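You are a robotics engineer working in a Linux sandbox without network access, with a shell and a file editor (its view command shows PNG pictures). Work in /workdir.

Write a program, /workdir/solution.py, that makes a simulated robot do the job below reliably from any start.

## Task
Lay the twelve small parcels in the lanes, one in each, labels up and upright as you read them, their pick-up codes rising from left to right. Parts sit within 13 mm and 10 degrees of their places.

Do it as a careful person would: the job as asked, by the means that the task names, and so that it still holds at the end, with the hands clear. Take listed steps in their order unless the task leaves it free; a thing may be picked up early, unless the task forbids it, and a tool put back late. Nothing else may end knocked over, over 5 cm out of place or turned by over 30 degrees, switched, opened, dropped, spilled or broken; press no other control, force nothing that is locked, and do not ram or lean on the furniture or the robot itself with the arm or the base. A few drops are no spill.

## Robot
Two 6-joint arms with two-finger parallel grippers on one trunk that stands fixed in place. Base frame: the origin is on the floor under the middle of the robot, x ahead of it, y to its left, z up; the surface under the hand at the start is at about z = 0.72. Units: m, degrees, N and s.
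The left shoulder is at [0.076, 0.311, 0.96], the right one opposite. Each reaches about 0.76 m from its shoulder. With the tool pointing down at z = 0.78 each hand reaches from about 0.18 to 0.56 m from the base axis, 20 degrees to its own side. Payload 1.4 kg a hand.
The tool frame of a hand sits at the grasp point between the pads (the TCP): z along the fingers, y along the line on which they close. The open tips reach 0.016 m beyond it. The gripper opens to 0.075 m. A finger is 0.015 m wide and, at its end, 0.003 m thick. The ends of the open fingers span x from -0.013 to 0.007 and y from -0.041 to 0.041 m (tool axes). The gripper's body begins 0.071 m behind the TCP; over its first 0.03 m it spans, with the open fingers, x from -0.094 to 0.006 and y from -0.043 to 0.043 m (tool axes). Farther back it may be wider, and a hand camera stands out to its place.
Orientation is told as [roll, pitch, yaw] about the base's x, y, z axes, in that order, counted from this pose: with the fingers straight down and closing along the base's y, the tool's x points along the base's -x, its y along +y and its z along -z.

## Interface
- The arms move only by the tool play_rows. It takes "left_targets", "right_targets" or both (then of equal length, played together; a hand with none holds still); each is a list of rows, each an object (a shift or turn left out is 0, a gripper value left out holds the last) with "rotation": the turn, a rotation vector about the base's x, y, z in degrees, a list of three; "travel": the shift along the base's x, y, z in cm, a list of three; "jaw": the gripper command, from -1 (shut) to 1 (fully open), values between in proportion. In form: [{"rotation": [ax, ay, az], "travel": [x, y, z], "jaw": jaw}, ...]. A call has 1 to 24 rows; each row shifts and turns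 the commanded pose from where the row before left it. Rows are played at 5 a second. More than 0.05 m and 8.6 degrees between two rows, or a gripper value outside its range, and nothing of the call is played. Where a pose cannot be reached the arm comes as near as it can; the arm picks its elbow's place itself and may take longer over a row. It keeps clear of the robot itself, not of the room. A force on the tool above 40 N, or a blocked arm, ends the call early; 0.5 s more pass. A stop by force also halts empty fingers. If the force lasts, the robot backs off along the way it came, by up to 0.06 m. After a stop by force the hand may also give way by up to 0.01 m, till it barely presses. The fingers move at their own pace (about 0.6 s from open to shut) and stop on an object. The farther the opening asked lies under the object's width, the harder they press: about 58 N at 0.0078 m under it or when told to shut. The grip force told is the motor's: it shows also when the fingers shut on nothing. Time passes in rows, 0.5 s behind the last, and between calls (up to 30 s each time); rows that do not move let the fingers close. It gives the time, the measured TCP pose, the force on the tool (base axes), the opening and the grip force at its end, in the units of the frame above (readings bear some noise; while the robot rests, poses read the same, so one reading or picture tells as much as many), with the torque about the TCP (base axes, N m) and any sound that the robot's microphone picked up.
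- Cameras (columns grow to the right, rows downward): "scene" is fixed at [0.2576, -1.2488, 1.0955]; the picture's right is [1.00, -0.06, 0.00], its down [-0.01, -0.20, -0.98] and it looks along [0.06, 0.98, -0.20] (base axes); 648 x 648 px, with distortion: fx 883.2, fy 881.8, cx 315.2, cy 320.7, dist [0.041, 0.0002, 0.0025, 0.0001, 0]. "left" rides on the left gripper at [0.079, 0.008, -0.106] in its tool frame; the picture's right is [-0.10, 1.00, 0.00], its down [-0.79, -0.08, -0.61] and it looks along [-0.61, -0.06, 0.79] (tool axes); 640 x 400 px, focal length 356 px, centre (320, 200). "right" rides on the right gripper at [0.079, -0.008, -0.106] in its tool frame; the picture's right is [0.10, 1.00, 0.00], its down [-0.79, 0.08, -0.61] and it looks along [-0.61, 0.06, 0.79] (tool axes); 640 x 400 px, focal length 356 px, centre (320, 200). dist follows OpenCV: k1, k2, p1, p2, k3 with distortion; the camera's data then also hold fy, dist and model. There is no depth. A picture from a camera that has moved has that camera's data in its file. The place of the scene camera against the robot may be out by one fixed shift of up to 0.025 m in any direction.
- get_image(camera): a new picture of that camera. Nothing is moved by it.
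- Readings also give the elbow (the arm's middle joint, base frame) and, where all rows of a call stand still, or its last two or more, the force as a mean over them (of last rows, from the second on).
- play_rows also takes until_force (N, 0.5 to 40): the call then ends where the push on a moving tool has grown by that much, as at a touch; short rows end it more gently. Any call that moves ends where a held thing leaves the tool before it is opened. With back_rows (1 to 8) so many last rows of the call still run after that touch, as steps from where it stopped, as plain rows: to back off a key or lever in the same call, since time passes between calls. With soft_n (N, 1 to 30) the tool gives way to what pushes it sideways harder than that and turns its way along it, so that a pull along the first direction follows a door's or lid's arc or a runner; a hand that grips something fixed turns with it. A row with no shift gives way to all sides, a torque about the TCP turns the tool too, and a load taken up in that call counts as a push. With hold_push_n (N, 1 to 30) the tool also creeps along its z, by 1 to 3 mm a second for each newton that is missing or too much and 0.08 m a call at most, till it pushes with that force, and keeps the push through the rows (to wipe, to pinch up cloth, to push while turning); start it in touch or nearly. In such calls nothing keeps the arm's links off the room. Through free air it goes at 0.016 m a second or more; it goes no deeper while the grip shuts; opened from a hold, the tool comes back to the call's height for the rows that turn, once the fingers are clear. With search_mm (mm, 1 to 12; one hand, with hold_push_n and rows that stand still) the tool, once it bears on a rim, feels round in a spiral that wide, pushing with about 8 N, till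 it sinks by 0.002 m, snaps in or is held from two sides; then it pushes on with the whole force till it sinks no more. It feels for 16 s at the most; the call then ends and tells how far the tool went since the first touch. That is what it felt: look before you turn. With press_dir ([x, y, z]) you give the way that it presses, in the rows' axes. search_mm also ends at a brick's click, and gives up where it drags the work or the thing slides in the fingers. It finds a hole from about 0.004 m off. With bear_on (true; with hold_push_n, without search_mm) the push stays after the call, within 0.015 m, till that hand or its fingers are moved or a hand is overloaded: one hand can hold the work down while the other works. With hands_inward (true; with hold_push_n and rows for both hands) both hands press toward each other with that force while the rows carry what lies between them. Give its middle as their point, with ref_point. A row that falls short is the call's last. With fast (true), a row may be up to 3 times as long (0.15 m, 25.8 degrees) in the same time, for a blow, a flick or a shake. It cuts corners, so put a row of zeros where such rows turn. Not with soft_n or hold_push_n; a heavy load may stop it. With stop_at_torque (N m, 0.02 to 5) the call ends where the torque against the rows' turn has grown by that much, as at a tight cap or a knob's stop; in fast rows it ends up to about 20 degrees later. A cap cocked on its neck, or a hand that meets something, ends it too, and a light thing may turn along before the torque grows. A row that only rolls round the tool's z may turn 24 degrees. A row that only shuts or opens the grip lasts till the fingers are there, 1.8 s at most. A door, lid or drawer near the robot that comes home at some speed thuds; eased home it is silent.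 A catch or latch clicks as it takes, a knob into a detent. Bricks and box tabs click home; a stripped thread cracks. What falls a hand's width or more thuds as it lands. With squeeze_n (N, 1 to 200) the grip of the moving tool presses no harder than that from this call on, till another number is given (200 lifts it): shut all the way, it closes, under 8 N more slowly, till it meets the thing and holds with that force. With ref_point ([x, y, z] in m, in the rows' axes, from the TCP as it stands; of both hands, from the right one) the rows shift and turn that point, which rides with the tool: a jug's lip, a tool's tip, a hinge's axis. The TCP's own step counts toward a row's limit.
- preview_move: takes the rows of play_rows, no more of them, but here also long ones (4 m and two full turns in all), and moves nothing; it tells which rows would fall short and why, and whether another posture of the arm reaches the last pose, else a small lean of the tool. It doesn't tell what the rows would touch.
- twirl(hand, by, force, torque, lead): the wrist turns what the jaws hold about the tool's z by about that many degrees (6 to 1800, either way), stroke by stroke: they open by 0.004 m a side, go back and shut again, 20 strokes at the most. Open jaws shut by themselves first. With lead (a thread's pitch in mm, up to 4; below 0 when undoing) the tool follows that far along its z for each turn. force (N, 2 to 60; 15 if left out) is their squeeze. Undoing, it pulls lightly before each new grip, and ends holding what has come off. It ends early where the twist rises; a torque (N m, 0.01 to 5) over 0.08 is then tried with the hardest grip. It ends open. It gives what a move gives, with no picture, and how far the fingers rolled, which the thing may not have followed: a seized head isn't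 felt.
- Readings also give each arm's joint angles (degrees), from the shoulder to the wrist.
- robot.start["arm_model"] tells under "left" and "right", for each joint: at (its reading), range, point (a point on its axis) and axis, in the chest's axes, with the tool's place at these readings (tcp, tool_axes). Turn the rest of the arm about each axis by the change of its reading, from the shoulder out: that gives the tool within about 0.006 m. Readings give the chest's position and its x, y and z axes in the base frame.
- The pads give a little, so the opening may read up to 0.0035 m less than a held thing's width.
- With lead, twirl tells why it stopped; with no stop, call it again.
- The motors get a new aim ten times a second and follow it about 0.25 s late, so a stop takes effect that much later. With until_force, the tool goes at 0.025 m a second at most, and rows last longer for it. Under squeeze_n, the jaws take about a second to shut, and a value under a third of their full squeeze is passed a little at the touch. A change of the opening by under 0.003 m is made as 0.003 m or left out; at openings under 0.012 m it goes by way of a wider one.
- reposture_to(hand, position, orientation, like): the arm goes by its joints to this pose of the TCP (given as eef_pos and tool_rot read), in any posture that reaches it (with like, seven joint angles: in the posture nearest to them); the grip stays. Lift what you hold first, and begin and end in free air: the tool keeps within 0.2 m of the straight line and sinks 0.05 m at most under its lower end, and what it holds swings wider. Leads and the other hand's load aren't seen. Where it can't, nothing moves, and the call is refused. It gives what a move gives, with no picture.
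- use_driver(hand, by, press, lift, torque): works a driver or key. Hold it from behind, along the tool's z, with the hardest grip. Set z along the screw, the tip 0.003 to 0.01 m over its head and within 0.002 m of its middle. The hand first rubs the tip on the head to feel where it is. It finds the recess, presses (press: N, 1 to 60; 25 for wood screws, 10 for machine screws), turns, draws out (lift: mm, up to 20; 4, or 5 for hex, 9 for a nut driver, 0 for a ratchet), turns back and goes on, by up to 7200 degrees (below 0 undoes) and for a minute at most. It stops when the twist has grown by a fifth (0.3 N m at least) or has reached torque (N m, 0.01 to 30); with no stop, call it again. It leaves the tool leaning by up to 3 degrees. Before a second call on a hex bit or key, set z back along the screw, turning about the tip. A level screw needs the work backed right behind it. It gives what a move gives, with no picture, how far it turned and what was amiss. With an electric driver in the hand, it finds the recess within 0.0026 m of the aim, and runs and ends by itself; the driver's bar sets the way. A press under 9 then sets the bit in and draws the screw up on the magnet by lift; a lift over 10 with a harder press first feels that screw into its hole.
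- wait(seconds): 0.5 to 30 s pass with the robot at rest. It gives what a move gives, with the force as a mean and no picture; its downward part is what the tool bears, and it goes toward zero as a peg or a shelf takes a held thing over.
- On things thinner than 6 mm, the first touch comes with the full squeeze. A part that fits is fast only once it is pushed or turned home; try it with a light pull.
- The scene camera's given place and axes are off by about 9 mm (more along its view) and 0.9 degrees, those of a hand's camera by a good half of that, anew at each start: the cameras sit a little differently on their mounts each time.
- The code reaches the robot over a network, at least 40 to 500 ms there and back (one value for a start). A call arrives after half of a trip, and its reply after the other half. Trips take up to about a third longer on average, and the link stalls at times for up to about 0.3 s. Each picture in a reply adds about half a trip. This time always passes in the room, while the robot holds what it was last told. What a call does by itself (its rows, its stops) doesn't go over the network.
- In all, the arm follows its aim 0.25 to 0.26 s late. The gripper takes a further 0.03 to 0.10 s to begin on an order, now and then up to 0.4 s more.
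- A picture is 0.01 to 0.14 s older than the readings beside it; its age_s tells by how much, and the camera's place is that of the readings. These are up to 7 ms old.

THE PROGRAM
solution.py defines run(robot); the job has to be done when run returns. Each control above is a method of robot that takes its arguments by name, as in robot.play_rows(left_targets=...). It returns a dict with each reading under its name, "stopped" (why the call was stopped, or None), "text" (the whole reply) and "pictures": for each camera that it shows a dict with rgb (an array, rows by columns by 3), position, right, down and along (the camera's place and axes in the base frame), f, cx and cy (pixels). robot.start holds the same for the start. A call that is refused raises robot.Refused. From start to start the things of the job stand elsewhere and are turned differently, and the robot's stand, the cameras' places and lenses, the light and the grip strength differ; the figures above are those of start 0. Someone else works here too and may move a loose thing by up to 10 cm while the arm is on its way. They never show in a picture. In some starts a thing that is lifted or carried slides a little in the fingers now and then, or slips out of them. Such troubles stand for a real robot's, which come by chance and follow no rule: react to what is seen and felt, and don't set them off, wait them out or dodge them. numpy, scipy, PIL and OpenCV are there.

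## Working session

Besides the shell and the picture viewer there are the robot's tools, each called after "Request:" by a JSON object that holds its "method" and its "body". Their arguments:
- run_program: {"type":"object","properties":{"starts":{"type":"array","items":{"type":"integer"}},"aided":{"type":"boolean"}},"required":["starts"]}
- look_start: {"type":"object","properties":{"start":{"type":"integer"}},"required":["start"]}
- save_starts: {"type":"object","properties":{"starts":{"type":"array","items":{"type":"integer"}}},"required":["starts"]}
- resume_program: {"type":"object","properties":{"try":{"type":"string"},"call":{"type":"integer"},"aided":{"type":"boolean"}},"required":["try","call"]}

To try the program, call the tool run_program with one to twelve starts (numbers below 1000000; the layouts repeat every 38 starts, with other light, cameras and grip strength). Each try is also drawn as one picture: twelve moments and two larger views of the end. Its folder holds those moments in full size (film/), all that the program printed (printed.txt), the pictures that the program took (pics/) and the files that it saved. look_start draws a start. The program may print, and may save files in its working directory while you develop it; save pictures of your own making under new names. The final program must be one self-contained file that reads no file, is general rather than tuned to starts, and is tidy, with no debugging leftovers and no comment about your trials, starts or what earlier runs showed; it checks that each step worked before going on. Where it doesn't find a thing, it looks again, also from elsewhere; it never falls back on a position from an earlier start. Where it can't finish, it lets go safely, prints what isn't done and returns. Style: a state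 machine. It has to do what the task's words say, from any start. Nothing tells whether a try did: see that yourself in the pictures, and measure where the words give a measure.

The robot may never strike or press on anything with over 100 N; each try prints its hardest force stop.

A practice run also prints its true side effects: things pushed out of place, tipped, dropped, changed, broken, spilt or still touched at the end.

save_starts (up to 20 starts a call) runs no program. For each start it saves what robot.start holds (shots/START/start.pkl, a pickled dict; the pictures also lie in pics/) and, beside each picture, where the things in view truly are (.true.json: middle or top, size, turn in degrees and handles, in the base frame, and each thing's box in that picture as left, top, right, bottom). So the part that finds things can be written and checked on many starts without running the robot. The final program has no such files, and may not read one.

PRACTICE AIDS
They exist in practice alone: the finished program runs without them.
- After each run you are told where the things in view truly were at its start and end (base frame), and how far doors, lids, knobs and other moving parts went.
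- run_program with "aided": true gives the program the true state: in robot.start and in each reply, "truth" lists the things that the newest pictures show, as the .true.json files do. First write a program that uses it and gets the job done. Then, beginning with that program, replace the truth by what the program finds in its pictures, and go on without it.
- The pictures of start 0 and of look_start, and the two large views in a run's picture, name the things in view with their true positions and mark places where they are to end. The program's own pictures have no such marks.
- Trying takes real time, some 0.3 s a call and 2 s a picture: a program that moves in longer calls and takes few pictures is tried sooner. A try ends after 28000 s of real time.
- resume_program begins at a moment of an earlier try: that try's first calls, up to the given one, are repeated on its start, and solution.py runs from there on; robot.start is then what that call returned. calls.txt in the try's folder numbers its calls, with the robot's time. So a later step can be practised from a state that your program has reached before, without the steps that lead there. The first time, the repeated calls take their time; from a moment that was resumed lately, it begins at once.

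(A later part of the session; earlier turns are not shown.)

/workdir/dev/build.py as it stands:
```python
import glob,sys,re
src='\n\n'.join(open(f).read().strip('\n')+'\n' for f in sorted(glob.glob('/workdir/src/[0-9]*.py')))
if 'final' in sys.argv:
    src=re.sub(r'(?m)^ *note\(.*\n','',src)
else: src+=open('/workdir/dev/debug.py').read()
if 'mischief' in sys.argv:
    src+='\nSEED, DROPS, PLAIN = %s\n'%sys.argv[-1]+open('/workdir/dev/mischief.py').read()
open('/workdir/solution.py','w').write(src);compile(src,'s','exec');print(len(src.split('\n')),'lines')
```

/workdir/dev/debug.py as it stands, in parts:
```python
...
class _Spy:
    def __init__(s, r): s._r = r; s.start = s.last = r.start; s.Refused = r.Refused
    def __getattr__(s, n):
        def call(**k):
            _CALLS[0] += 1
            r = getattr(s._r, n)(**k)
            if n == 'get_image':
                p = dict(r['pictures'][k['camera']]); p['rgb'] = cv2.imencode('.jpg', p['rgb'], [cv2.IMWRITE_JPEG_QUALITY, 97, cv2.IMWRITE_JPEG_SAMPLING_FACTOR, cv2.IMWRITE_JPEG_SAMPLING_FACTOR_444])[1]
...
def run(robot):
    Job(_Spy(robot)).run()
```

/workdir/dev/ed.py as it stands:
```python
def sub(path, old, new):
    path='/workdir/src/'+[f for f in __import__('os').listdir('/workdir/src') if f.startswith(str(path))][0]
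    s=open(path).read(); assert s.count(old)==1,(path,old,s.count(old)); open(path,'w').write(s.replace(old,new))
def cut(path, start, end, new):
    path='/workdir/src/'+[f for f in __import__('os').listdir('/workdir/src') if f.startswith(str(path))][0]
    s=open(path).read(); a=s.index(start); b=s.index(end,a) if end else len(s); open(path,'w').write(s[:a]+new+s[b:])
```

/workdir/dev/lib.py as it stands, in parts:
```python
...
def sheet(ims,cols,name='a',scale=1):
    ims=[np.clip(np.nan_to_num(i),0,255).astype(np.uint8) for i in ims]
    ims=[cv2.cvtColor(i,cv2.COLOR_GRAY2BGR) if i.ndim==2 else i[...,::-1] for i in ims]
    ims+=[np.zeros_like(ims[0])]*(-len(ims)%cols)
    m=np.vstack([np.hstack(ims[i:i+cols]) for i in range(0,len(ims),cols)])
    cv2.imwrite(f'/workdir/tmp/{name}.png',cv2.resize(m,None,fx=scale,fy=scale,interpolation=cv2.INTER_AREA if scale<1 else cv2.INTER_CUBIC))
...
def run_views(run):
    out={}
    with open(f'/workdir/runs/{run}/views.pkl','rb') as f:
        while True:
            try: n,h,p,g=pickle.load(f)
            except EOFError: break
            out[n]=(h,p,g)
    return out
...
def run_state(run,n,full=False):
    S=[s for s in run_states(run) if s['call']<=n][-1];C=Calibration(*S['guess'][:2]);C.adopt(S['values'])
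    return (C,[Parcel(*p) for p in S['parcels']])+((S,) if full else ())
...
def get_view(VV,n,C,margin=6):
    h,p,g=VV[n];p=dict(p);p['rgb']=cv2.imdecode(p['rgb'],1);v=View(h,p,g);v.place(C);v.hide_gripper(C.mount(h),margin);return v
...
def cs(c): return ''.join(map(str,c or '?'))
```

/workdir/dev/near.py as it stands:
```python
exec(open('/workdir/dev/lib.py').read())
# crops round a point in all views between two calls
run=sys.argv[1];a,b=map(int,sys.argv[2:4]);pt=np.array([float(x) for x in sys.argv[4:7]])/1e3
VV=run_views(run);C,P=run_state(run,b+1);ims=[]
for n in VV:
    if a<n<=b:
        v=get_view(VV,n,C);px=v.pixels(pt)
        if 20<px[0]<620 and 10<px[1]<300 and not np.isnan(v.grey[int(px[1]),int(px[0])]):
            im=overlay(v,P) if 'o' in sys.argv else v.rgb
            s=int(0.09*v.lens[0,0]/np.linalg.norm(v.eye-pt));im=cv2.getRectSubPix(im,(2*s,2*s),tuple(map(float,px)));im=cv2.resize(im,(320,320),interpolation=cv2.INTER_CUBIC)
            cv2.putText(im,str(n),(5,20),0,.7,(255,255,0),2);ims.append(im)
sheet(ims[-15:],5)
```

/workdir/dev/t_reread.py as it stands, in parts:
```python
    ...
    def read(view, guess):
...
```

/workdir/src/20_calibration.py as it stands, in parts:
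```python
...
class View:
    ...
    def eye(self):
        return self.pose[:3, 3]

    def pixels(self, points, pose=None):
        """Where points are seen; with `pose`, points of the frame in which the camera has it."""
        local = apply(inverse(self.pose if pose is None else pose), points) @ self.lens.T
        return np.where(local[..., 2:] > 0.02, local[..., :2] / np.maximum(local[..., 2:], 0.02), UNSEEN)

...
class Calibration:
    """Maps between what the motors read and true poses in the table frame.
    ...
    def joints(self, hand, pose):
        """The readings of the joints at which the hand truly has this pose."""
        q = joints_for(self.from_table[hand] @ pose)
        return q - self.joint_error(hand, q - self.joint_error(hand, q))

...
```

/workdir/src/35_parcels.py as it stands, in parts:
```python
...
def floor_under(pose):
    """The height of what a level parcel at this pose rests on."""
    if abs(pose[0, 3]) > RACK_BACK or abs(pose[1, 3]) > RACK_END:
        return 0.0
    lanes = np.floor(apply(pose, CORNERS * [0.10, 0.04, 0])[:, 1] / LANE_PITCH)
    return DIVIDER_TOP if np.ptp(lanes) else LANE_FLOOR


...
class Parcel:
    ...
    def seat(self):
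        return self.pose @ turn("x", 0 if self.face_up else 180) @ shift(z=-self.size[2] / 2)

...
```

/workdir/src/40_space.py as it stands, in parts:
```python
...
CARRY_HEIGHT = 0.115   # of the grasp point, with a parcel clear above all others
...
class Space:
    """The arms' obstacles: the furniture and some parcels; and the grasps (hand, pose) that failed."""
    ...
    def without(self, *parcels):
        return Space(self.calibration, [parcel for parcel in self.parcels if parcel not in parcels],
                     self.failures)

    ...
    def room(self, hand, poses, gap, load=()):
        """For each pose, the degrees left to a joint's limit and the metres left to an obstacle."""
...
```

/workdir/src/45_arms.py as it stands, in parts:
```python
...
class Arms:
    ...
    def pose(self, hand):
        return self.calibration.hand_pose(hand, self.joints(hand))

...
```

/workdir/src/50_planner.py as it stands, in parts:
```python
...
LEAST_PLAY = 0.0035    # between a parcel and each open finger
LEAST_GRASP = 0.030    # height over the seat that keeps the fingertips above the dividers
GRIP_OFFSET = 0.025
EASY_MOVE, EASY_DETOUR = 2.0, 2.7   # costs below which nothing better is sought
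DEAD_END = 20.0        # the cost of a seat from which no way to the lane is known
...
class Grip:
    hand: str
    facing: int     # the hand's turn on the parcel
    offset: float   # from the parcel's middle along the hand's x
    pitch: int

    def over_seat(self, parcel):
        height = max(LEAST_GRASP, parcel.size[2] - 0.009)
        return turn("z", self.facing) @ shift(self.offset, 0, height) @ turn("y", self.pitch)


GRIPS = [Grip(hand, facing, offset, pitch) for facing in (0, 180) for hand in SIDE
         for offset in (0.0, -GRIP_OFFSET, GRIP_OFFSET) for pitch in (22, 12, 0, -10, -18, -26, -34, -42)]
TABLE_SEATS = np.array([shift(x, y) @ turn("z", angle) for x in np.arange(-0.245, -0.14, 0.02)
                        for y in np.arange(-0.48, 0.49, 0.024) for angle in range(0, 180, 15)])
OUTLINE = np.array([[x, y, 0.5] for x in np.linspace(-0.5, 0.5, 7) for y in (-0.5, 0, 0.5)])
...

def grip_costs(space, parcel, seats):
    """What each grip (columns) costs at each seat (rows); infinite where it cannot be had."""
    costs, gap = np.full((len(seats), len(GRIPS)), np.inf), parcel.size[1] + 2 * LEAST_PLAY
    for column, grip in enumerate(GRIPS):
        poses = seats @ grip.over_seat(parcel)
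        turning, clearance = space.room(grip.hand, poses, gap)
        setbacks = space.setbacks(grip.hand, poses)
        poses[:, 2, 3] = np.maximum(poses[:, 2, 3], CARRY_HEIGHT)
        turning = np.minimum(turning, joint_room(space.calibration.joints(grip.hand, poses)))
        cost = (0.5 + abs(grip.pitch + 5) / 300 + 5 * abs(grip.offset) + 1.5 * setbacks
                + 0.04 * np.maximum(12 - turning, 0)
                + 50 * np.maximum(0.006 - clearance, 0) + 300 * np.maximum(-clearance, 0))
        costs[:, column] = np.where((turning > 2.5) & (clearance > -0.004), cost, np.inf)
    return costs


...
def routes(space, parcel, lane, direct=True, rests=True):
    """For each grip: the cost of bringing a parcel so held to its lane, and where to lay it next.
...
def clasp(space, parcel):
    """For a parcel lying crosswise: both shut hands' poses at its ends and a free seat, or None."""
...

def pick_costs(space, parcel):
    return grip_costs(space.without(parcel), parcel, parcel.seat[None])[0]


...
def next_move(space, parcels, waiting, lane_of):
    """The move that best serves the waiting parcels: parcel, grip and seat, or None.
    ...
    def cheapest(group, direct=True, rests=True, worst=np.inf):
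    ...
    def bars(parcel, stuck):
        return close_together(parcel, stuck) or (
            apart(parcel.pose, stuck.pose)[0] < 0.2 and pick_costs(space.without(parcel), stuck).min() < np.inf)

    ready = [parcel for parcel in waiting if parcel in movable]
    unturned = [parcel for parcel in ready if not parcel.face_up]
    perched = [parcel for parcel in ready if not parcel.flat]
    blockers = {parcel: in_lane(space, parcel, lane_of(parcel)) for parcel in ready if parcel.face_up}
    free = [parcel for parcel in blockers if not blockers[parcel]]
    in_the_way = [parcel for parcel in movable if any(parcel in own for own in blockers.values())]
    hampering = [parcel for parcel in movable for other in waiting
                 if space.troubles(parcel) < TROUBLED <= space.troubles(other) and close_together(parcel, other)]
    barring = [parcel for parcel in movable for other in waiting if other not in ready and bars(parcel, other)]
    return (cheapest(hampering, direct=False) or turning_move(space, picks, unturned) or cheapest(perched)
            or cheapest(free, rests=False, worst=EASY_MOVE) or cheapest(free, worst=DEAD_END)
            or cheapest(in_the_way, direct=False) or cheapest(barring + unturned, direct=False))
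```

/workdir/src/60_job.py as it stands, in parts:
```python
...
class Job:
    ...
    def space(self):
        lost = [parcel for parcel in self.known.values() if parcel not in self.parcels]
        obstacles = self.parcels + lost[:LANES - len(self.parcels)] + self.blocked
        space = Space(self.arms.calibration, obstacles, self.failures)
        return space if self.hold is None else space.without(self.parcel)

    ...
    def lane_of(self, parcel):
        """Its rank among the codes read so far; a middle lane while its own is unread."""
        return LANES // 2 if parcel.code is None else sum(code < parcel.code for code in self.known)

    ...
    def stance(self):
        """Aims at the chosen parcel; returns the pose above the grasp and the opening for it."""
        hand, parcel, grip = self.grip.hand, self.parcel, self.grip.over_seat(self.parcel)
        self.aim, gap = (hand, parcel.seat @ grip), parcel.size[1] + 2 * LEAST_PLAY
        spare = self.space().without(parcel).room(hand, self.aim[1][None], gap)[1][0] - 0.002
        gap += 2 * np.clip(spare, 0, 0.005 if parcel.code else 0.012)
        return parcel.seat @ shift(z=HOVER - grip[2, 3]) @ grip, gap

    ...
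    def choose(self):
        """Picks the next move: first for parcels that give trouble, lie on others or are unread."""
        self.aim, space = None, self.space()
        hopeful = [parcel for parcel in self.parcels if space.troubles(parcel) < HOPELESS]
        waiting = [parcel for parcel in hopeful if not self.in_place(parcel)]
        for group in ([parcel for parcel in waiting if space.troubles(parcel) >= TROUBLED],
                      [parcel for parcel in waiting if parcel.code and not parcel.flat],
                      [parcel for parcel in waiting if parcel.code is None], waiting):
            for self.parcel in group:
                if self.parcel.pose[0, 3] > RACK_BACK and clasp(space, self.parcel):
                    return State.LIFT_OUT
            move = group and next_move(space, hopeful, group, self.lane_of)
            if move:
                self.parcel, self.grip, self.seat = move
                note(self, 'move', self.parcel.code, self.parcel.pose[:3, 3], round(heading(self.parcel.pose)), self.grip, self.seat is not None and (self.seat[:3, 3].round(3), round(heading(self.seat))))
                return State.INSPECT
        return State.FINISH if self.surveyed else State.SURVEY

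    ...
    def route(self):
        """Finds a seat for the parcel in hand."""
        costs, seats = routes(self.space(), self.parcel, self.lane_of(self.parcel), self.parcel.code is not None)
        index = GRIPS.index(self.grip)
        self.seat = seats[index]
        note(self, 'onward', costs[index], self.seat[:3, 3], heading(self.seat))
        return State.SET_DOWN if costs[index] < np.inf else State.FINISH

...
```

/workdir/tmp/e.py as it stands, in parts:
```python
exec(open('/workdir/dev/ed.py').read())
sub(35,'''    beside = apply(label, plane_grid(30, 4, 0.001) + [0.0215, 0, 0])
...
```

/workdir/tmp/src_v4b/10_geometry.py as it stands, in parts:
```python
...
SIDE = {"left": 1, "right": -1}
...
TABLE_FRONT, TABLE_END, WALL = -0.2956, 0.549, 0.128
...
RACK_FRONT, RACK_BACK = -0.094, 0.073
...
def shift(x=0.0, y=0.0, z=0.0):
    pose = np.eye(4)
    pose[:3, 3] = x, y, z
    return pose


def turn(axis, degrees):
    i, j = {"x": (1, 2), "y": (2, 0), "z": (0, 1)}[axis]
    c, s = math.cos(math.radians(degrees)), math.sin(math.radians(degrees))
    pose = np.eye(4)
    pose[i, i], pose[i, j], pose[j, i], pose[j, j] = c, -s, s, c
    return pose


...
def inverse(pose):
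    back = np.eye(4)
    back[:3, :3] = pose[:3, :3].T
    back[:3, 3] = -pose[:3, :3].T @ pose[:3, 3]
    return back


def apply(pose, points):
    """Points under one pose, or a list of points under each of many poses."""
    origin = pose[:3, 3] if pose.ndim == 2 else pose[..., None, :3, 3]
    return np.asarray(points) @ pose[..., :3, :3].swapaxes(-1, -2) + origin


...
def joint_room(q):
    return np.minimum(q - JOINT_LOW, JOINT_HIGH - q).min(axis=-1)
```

View /workdir/runs/017_start48/film.png

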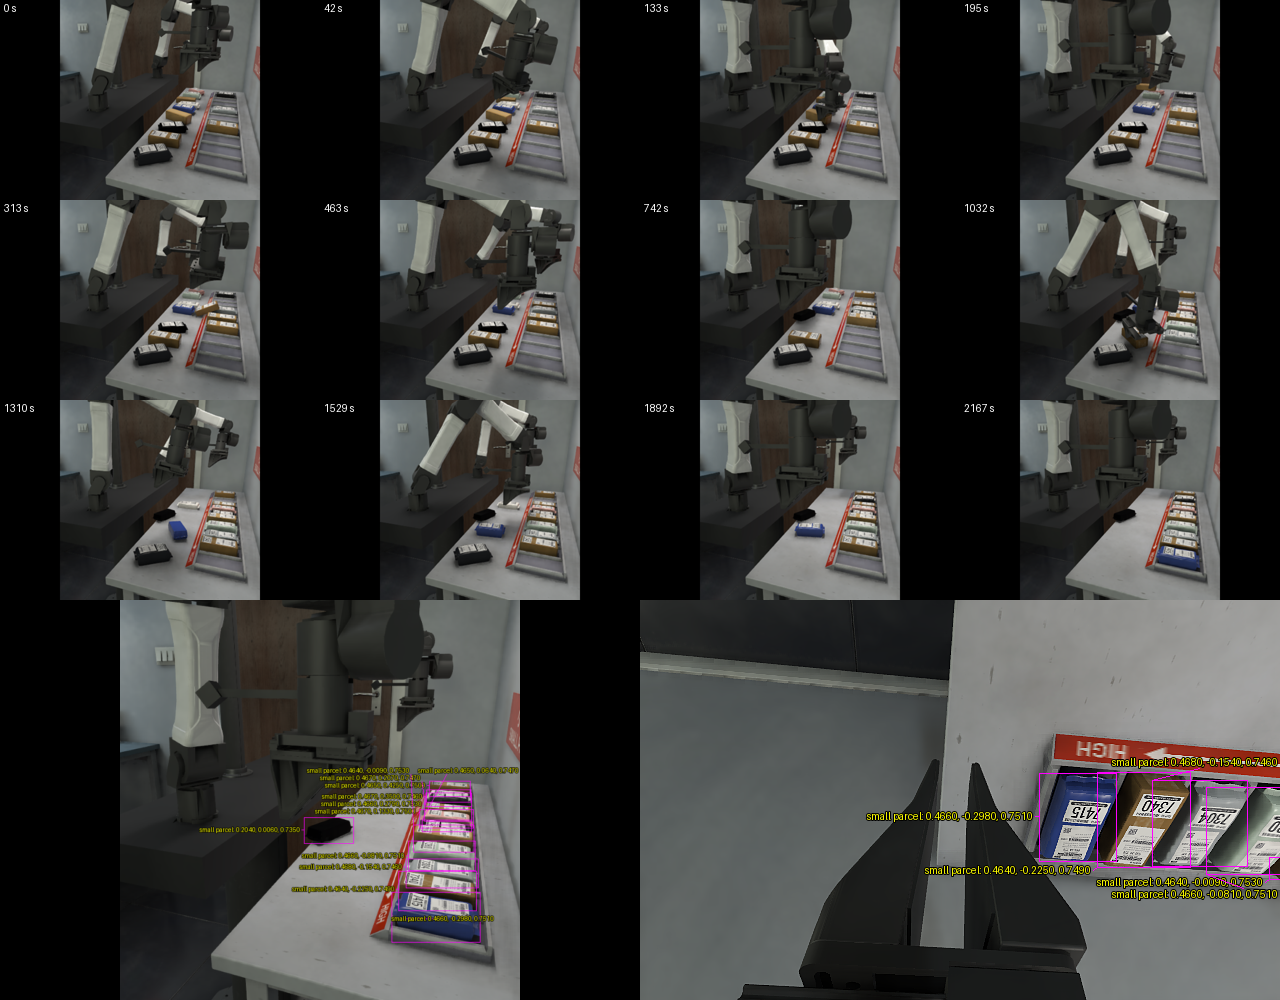

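```bash
cd /workdir; export OMP_NUM_THREADS=1 OPENBLAS_NUM_THREADS=1; cat > dev/t_dead.py <<'E'
exec(open('/workdir/dev/lib.py').read())
xs=np.arange(0.10,-0.295,-0.015);ys=np.arange(0.52,-0.53,-0.04);angs=range(0,180,15)
p=Parcel(np.eye(4),np.array([.124,.054,.034]),False)
def ok(sp,seats,grips,rolls):
    good=np.zeros(len(seats),bool)
    for g in grips:
        for r in rolls:
            G=g.over_seat(p);G=shift(*G[:3,3])@turn('x',r)@shift(*-G[:3,3])@G
            idx=np.flatnonzero(~good);poses=seats[idx]@G;t,c=sp.room(g.hand,poses,p.size[1]+.007)
            poses[:,2,3]=np.maximum(poses[:,2,3],CARRY_HEIGHT);t=np.minimum(t,joint_room(sp.calibration.joints(g.hand,poses)))
            good[idx]=(t>2.5)&(c>-.004)
    return good
EXT=[Grip(h,f,o,pt) for f in (0,180) for h in SIDE for o in (0,-.025,.025,.04,-.04) for pt in (42,32,22,12,0,-10,-18,-26,-34,-42)]
for rack in [(.47,.1),(.47,-.05),(.62,.05),(.52,.15)]:
    sp=Space(Calibration(*rack),[]);S=np.array([shift(x,y)@turn('z',a) for x in xs for y in ys for a in angs])
    for s in S: s[2,3]=floor_under(s)
    out=apply(S,OUTLINE*p.size);valid=(out[...,0].max(1)<WALL)&(out[...,0].min(1)+rack[0]>.17)
    maps=[((~ok(sp,S,g,r))&valid).reshape(len(xs),len(ys),-1).sum(2) for g,r in ((GRIPS,[0]),(GRIPS,[0,15,-15]),(EXT,[0]),(EXT,[0,15,-15]))]
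    print(rack,'std | roll | ext | ext+roll')
    for i,x in enumerate(xs):
        if any(m[i].any() for m in maps): print('%4d'%(x*1e3),' | '.join(''.join('.123456789abc'[k] for k in m[i]) for m in maps))
E
python dev/t_dead.py
```

```text
(0.47, 0.1) std | roll | ext | ext+roll
 100 111111111111111111111111111 | 111111111111111111111111111 | 111111111111111111111111111 | 111111111111111111111111111
  85 333333333333333333333333333 | 221333333333333333333333211 | 333333333333333333333333333 | 221333333333333333333333211
  70 444333333333233333323333333 | 2....1111111........1111111 | 444333221223223333223221223 | 2.....11111..........11111.
  55 746322223222221111222223422 | 3.1........................ | 745211111111111111111111311 | 2.1........................
  40 7441111111111..11..11111411 | 1.......................... | 742111111111...11...1111211 | 1..........................
  25 6.5.....1..............16.. | ........................... | 6.2.....................2.. | ...........................
  10 5.5.....................6.. | ........................... | 5.5.....................5.. | ...........................
  -4 4.5.....................6.. | ........................... | 3.5.....................5.. | ...........................
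 -19 3.5.....................6.. | ........................... | 2.5.....................5.. | ...........................
 -35 3.5.....................6.. | ........................... | 2.3.....................3.. | ...........................
 -49 2.3.....................3.. | ........................... | 2.2.....................1.. | ...........................
 -64 1.2.....................1.. | ........................... | 1.......................... | ...........................
 -79 1..477777777777777777774... | ........................... | 1..155555555555555555551... | ...........................
 -95 1..233333333333333333332... | ........................... | 1...3333333333333333333.... | ...........................
-109 1..111111111111111111111... | ........................... | 1...1111111111111111111.... | ...........................
-124 2.......................... | ........................... | 1.......................... | ...........................
-139 2.......................... | ........................... | 2.......................... | ...........................
-155 2.......................... | ........................... | 2.......................... | ...........................
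-170 2.......................... | ........................... | 2.......................... | ...........................
-184 2.......................... | ........................... | 2.......................... | ...........................
-199 2.......................... | ........................... | 2.......................... | ...........................
-215 2.......................... | ........................... | 1.......................... | ...........................
-229 2.......................... | ........................... | 2.......................... | ...........................
-244 ..1........................ | ........................... | ........................... | ...........................
-260 .....1111111111111111111111 | ........................... | ......11111111111111111111. | ...........................
(0.47, -0.05) std | roll | ext | ext+roll
 100 111111111111111111111111111 | 111111111111111111111111111 | 111111111111111111111111111 | 111111111111111111111111111
  85 333333333333333333333333333 | 112333333333333333333333111 | 333333333333333333333333333 | 112333333333333333333333111
  70 333333333333333233333333344 | .1111111.........111111.... | 332212232233332232212233344 | ..111111.........111111....
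  55 224222222221112222222222533 | ........................... | 113111111111111111111111423 | ...........................
  40 114111111..111..11111111413 | ........................... | 11211111...11...11111111213 | ...........................
  25 ..6.1..............1....6.. | ........................... | ..2.....................2.. | ...........................
  10 ..6.....................5.. | ........................... | ..5.....................5.. | ...........................
  -4 ..6.....................5.. | ........................... | ..5.....................5.. | ...........................
 -19 ..6.....................5.. | ........................... | ..5.....................5.. | ...........................
 -35 ..6.....................5.. | ........................... | ..3.....................3.. | ...........................
 -49 ..3.....................3.. | ........................... | ..1.....................2.. | ...........................
 -64 ..1.....................2.. | ........................... | ........................... | ...........................
 -79 ...477777777777777777774... | ........................... | ...155555555555555555551... | ...........................
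 -95 ...233333333333333333332... | ........................... | ....3333333333333333333.... | ...........................
-109 ...111111111111111111111... | ........................... | ....1111111111111111111.... | ...........................
-260 ..111111111111111111111.... | ........................... | ..11111111111111111111..... | ...........................
(0.62, 0.05) std | roll | ext | ext+roll
 100 111111111111111111111111111 | 111111111111111111111111111 | 111111111111111111111111111 | 111111111111111111111111111
  85 333333333333333333333333333 | 333333333333333333333333333 | 333333333333333333333333333 | 333333333333333333333333333
  70 555555555555555555555555555 | 544444333444445544444333444 | 555555554555555555555554555 | 444343333433344433343333434
  55 a8b76655566778ba87766555767 | 647332232233465644332232433 | 87b545444646787877545444756 | 546332232233443343332232333
  40 87b554554455687876554554855 | 446322112223342243322112423 | 77b444334445655465444334645 | 444322112223321243322112223
  25 76b544434455665465544434b55 | 43511....11222113211....212 | 66a344333433443454344333743 | 43411....11221112211....112
  10 66a344333434543454344333a34 | 3241.......12...121.....1.1 | 64a332333333333334332333933 | 3231.......11....11.......1
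  -4 549332332233423234332332833 | 321.....................1.. | 548322222233321223322222733 | 321........................
 -19 549322212233321123322212833 | 2.1........................ | 548322112223211122322112723 | 2..........................
 -35 44821.11111211112121.111712 | 1.......................... | 33511.11.1111....111.11.412 | 1..........................
 -49 3251......11.....11.....311 | ........................... | 3241......11......1.....211 | ...........................
 -64 323.....................2.. | ........................... | 321........................ | ...........................
 -79 31.477777777777777777774... | ........................... | 21.155555555555555555551... | ...........................
 -95 1..344555444455554444553... | ........................... | 1...3333333333333333333.... | ...........................
-109 1..111111111111111111111... | ........................... | 1...1111111111111111111.... | ...........................
(0.52, 0.15) std | roll | ext | ext+roll
 100 111111111111111111111111111 | 111111111111111111111111111 | 111111111111111111111111111 | 111111111111111111111111111
  85 333333333333333333333333333 | 322333333333333333333333211 | 333333333333333333333333333 | 322333333333333333333333211
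  70 544444333333344333334333333 | 422...11111111.......111111 | 544444333233333333333333333 | 422...1111111........111111
  55 c86444332322333211134332522 | b43........................ | b76432221111222111112221311 | 943........................
  40 c86432111111121111112111411 | b33........................ | b75432111111121111111111211 | 831........................
  25 b7821.1111111........111711 | b34........................ | a6521..11..11.........113.1 | 832........................
  10 b781....................6.. | b14........................ | a681....................5.. | 813........................
  -4 b67.....................6.. | b.4........................ | a57.....................5.. | 7.3........................
 -19 b67.....................6.. | b.4........................ | 957.....................5.. | 7.3........................
 -35 b66.....................6.. | b.4........................ | 955.....................3.. | 7.2........................
 -49 b53.....................3.. | b.1........................ | 942.....................2.. | 7..........................
 -64 b52.....................2.. | b.......................... | 94......................... | 6..........................
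 -79 b5.477777777777777777775... | b.......................... | 84.155555555555555555551... | 6..........................
 -95 b4.343333333333333333333... | b.......................... | 84..3333333333333333333.... | 6..........................
-109 b4.111111111111111111111... | b.......................... | 83..1111111111111111111.... | 6..........................
-124 b3......................... | b.......................... | 83......................... | 6..........................
-139 b3......................... | b.......................... | 73......................... | 6..........................
-155 b3......................... | b.......................... | 73......................... | 6..........................
-170 b3......................... | b.......................... | 72......................... | 6..........................
-184 b3......................... | b.......................... | 72......................... | 6..........................
-199 b2......................... | b.......................... | 72......................... | 6..........................
-215 b2......................... | b.......................... | 72......................... | 6..........................
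-229 b2......................... | b.......................... | 72......................... | 6..........................
-244 b2......................... | b.......................... | 72......................... | 6..........................
-260 b3......................... | b.......................... | 72......................... | 6..........................
-275 b3......................... | b.......................... | 72......................... | 6..........................
-290 4..1....................... | 4.......................... | 1.......................... | ...........................
```

```bash
cd /workdir; export OMP_NUM_THREADS=1 OPENBLAS_NUM_THREADS=1; python - <<'E'
exec(open('/workdir/dev/ed.py').read())
cut(50,'''    pitch: int
''','''

GRIPS =''','''    pitch: int
    roll: int = 0   # a sideways lean, where the hand cannot stand square

    def over_seat(self, parcel):
        height = LEANING_GRASP if self.roll else max(LEAST_GRASP, parcel.size[2] - 0.009)
        return (turn("z", self.facing) @ shift(self.offset, 0, height)
                @ turn("x", self.roll) @ turn("y", self.pitch))

    def opening(self, parcel):
        return parcel.size[1] + 2 * LEAST_PLAY + 0.0005 * abs(self.roll)
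''')
sub(50,'''GRIP_OFFSET = 0.025
''','''LEANING_GRASP = 0.027  # the same where the higher finger has to get down the parcel's side
GRIP_OFFSET = 0.025
''')
sub(50,'''def grip_costs(space, parcel, seats):''','''def grip_costs(space, parcel, seats, grips=GRIPS):''')
sub(50,'''    costs, gap = np.full((len(seats), len(GRIPS)), np.inf), parcel.size[1] + 2 * LEAST_PLAY
    for column, grip in enumerate(GRIPS):
''','''    costs = np.full((len(seats), len(grips)), np.inf)
    for column, grip in enumerate(grips):
''')
sub(50,"space.room(grip.hand, poses, gap)\n        setbacks","space.room(grip.hand, poses, grip.opening(parcel))\n        setbacks")
sub(50,'''def pick_costs(space, parcel):
    return grip_costs(space.without(parcel), parcel, parcel.seat[None])[0]
''','''def pick_costs(space, parcel, grips=GRIPS):
    return grip_costs(space.without(parcel), parcel, parcel.seat[None], grips)[0]


def leaning_move(space, group, lane_of):
    """A move that takes one of some parcels to a resting seat with a leaning hand, or None."""
    grips = [replace(grip, roll=roll) for roll in (-16, -10, 10, 16) for grip in GRIPS]
    for parcel in group:
        onward, seats = routes(space, parcel, lane_of(parcel), direct=False)
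        costs = pick_costs(space, parcel, grips) + np.tile(onward, 4) + [abs(grip.roll) / 30 for grip in grips]
        if costs.min() < np.inf:
            return parcel, grips[costs.argmin()], seats[costs.argmin() % len(GRIPS)]
    return None
''')
sub(50,'''    barring = [parcel for parcel in movable for other in waiting if other not in ready and bars(parcel, other)]
''','''    stuck = [parcel for parcel in waiting if parcel not in ready]
    barring = [parcel for parcel in movable if any(bars(parcel, other) for other in stuck)]
''')
sub(50,'''or cheapest(barring + unturned, direct=False))''','''or cheapest(barring + unturned, direct=False)
            or leaning_move(space, stuck, lane_of))''')
sub(60,"(hand, parcel.seat @ grip), parcel.size[1] + 2 * LEAST_PLAY","(hand, parcel.seat @ grip), self.grip.opening(parcel)")
sub(60,"index = GRIPS.index(self.grip)","index = GRIPS.index(replace(self.grip, roll=0))")
sub(60,"if self.parcel.pose[0, 3] > RACK_BACK and clasp(space, self.parcel):","if out_of_reach(space, self.parcel) and clasp(space, self.parcel):")
sub(50,'''def leaning_move(''','''def out_of_reach(space, parcel):
    """Whether a parcel lies too far back for any grip, even with no other one about."""
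    return parcel.pose[0, 3] > 0 and pick_costs(Space(space.calibration, []), parcel).min() == np.inf


def leaning_move(''')
s=open('dev/debug.py').read()
s=s.replace("s.Refused = r.Refused\n","""s.Refused = r.Refused
    def resumed(s):
        if not all(h in s.start.get('pictures', {}) for h in SIDE):
            s.start = dict(s.start); s.start['pictures'] = {h: s._r.get_image(camera=h)['pictures'][h] for h in SIDE}
        return s
""").replace("Job(_Spy(robot))","Job(_Spy(robot).resumed())")
open('dev/debug.py','w').write(s)
E
python - <<'E'
exec(open('/workdir/dev/lib.py').read())
C,P=run_state('017_start48',291);sp=Space(C,P);W=[p for p in P if p.code is None];t=time.time()
print(next_move(sp,P,W,lambda p:6)[1:],time.time()-t)
for r in ['013_start35','012_start35']:
    C,P=run_state(r,70);print([(cs(p.code),out_of_reach(Space(C,P),p)) for p in P if p.pose[0,3]>0])
E
python dev/build.py; sed -n 238,243p runs/017_start48/calls.txt | cut -c1-200
```

```text
2107 lines
238 496.2 s play_rows
239 498.4 s play_rows
240 501.3 s play_rows
241 506.1 s play_rows
242 507.6 s play_rows
243 511.5 s play_rowsTraceback (most recent call last):
  File "<stdin>", line 3, in <module>
TypeError: 'NoneType' object is not subscriptable
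```

```bash
cd /workdir; export OMP_NUM_THREADS=1 OPENBLAS_NUM_THREADS=1; python - <<'E'
exec(open('/workdir/dev/lib.py').read())
C,P=run_state('017_start48',291);sp=Space(C,P);p=[p for p in P if p.code is None][0];print(C.values[:3]*1e3,p.pose,p.size,p.seat, apply(inverse(C.base),p.pose[:3,3])*1e3)
R=[]
for roll in (0,-10,10,-16,16,-22,22):
  for g in [Grip(h,f,o,pt) for f in (0,180) for h in SIDE for o in (0,-.025,.025,.04,-.04) for pt in (42,32,22,12,0,-10,-18,-26,-34,-42)]:
    g=replace(g,roll=roll);t,c=sp.without(p).room(g.hand,(p.seat@g.over_seat(p))[None],g.opening(p))
    if t[0]>2: R.append((round(c[0]*1e3,1),round(t[0]),g))
for r in sorted(R,key=lambda r:-r[0])[:14]: print(r)
E
python dev/near.py 017_start48 951 1000 -268 -94 30 o
```

```text
[459.78 102.38 276.33] [[ 0.44  0.9   0.   -0.27]
 [ 0.9  -0.44 -0.   -0.09]
 [ 0.    0.   -1.    0.02]
 [ 0.    0.    0.    1.  ]] [0.12 0.05 0.03] [[ 0.44 -0.9  -0.   -0.27]
 [ 0.9   0.44  0.   -0.09]
 [ 0.   -0.    1.    0.  ]
 [ 0.    0.    0.    1.  ]] [191.39   6.52 736.83]
(np.float64(-1.1), 9, Grip(hand='left', facing=0, offset=0.04, pitch=12, roll=16))
(np.float64(-1.1), 29, Grip(hand='right', facing=0, offset=0.04, pitch=12, roll=16))
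(np.float64(-1.3), 8, Grip(hand='left', facing=0, offset=0.04, pitch=12, roll=10))
(np.float64(-1.3), 30, Grip(hand='right', facing=0, offset=0.04, pitch=12, roll=10))
(np.float64(-1.4), 4, Grip(hand='left', facing=0, offset=0.04, pitch=0, roll=16))
(np.float64(-1.4), 49, Grip(hand='right', facing=0, offset=0.04, pitch=0, roll=16))
(np.float64(-1.7), 6, Grip(hand='left', facing=0, offset=0.04, pitch=0, roll=22))
(np.float64(-1.7), 48, Grip(hand='right', facing=0, offset=0.04, pitch=0, roll=22))
(np.float64(-2.3), 41, Grip(hand='left', facing=180, offset=-0.04, pitch=-42, roll=-16))
(np.float64(-2.3), 39, Grip(hand='left', facing=180, offset=-0.04, pitch=-42, roll=-22))
(np.float64(-2.6), 2, Grip(hand='left', facing=0, offset=0.04, pitch=-10, roll=22))
(np.float64(-2.6), 65, Grip(hand='right', facing=0, offset=0.04, pitch=-10, roll=22))
(np.float64(-2.8), 46, Grip(hand='left', facing=180, offset=-0.04, pitch=-34, roll=-22))
(np.float64(-3.7), 10, Grip(hand='left', facing=0, offset=0.04, pitch=22, roll=0))
```

View /workdir/tmp/a.png

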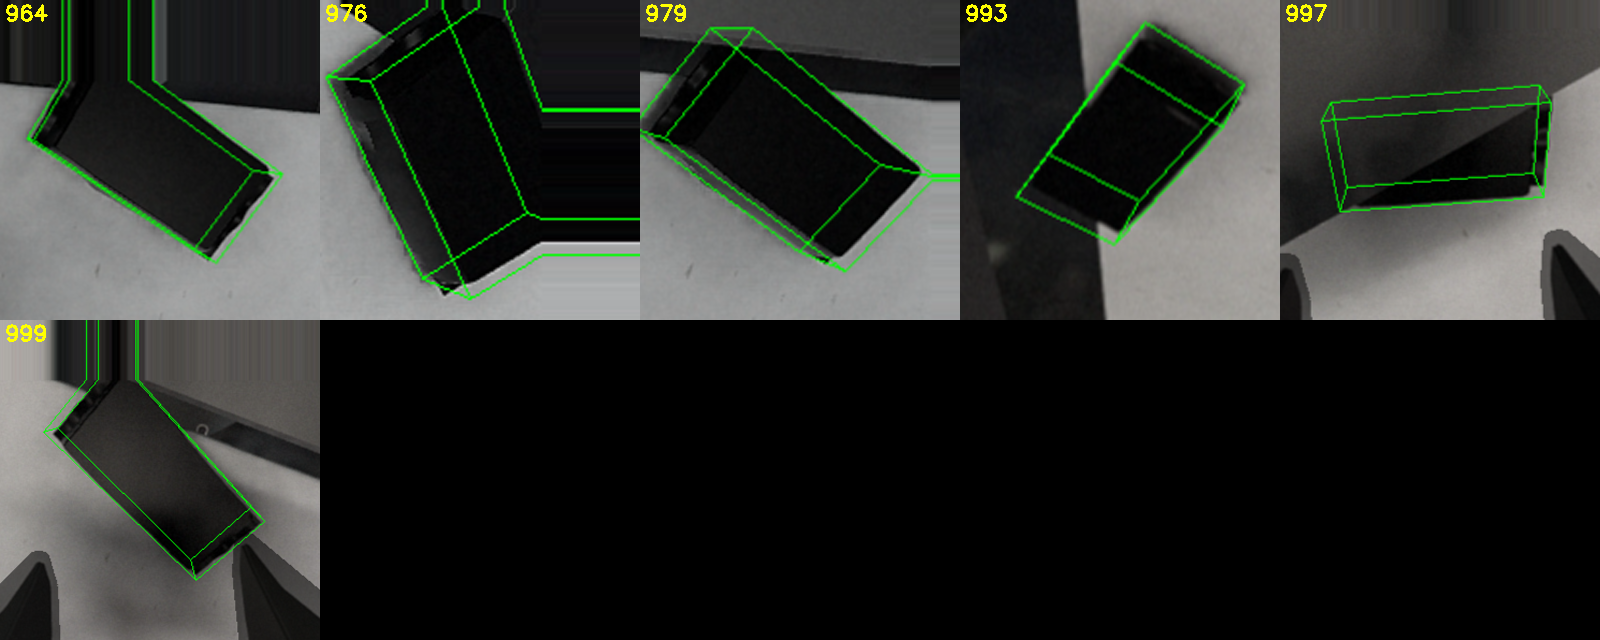

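```bash
cd /workdir; export OMP_NUM_THREADS=1 OPENBLAS_NUM_THREADS=1; python - <<'E'
exec(open('/workdir/dev/lib.py').read())
import glob
for d in sorted(glob.glob('runs/017_*')):
    r=d[5:];C,P=run_state(r,70);m=np.mean([C.shoulder[h][:3,3] for h in SIDE],0);print(r,'rack',(C.values[:2]*1e3).round(),'by shoulders',((np.array([.06,0,.24])-m)*1e3).round())
C,P=run_state('017_start48',999);VV=run_views('017_start48');ims=[]
for n in (976,979,993,997,999,964):
    v=get_view(VV,n,C);im=np.clip(255*(v.rgb/255.)**.6,0,255).astype(np.uint8)
    for x,z,c in ((.17,.87,(255,0,0)),(.15,.87,(0,255,0)),(.15,.76,(0,255,255))):
        px=v.pixels(np.array([[x-.47,y,z-.72] for y in np.arange(-.5,.5,.01)]))
        for q in px: cv2.circle(im,tuple(np.clip(q,-99,999).astype(int).tolist()),1,c,-1)
    cv2.putText(im,'%d %s'%(n,((v.eye+[.47,.1,.72])*1e3).round()),(5,20),0,.7,(255,255,0),2);ims.append(im)
sheet(ims,2)
E
```

```text
017_start38 rack [568.  46.] by shoulders [567.  52.  -1.]
017_start39 rack [523.  44.] by shoulders [523.  49.  -1.]
017_start40 rack [571.   7.] by shoulders [571.   2.   0.]
017_start41 rack [569.  46.] by shoulders [568.  48.   0.]
017_start42 rack [487. -50.] by shoulders [488. -51.  -1.]
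017_start43 rack [527.  48.] by shoulders [527.  48.  -3.]
017_start44 rack [611.  -1.] by shoulders [610.  -1.   1.]
017_start45 rack [564.  54.] by shoulders [563.  53.   0.]
017_start46 rack [622.  52.] by shoulders [623.  51.   1.]
017_start47 rack [627.  -6.] by shoulders [627.  -5.  -1.]
017_start48 rack [460. 102.] by shoulders [460. 101.   1.]
017_start49 rack [615.   8.] by shoulders [614.   2.  -1.]
```

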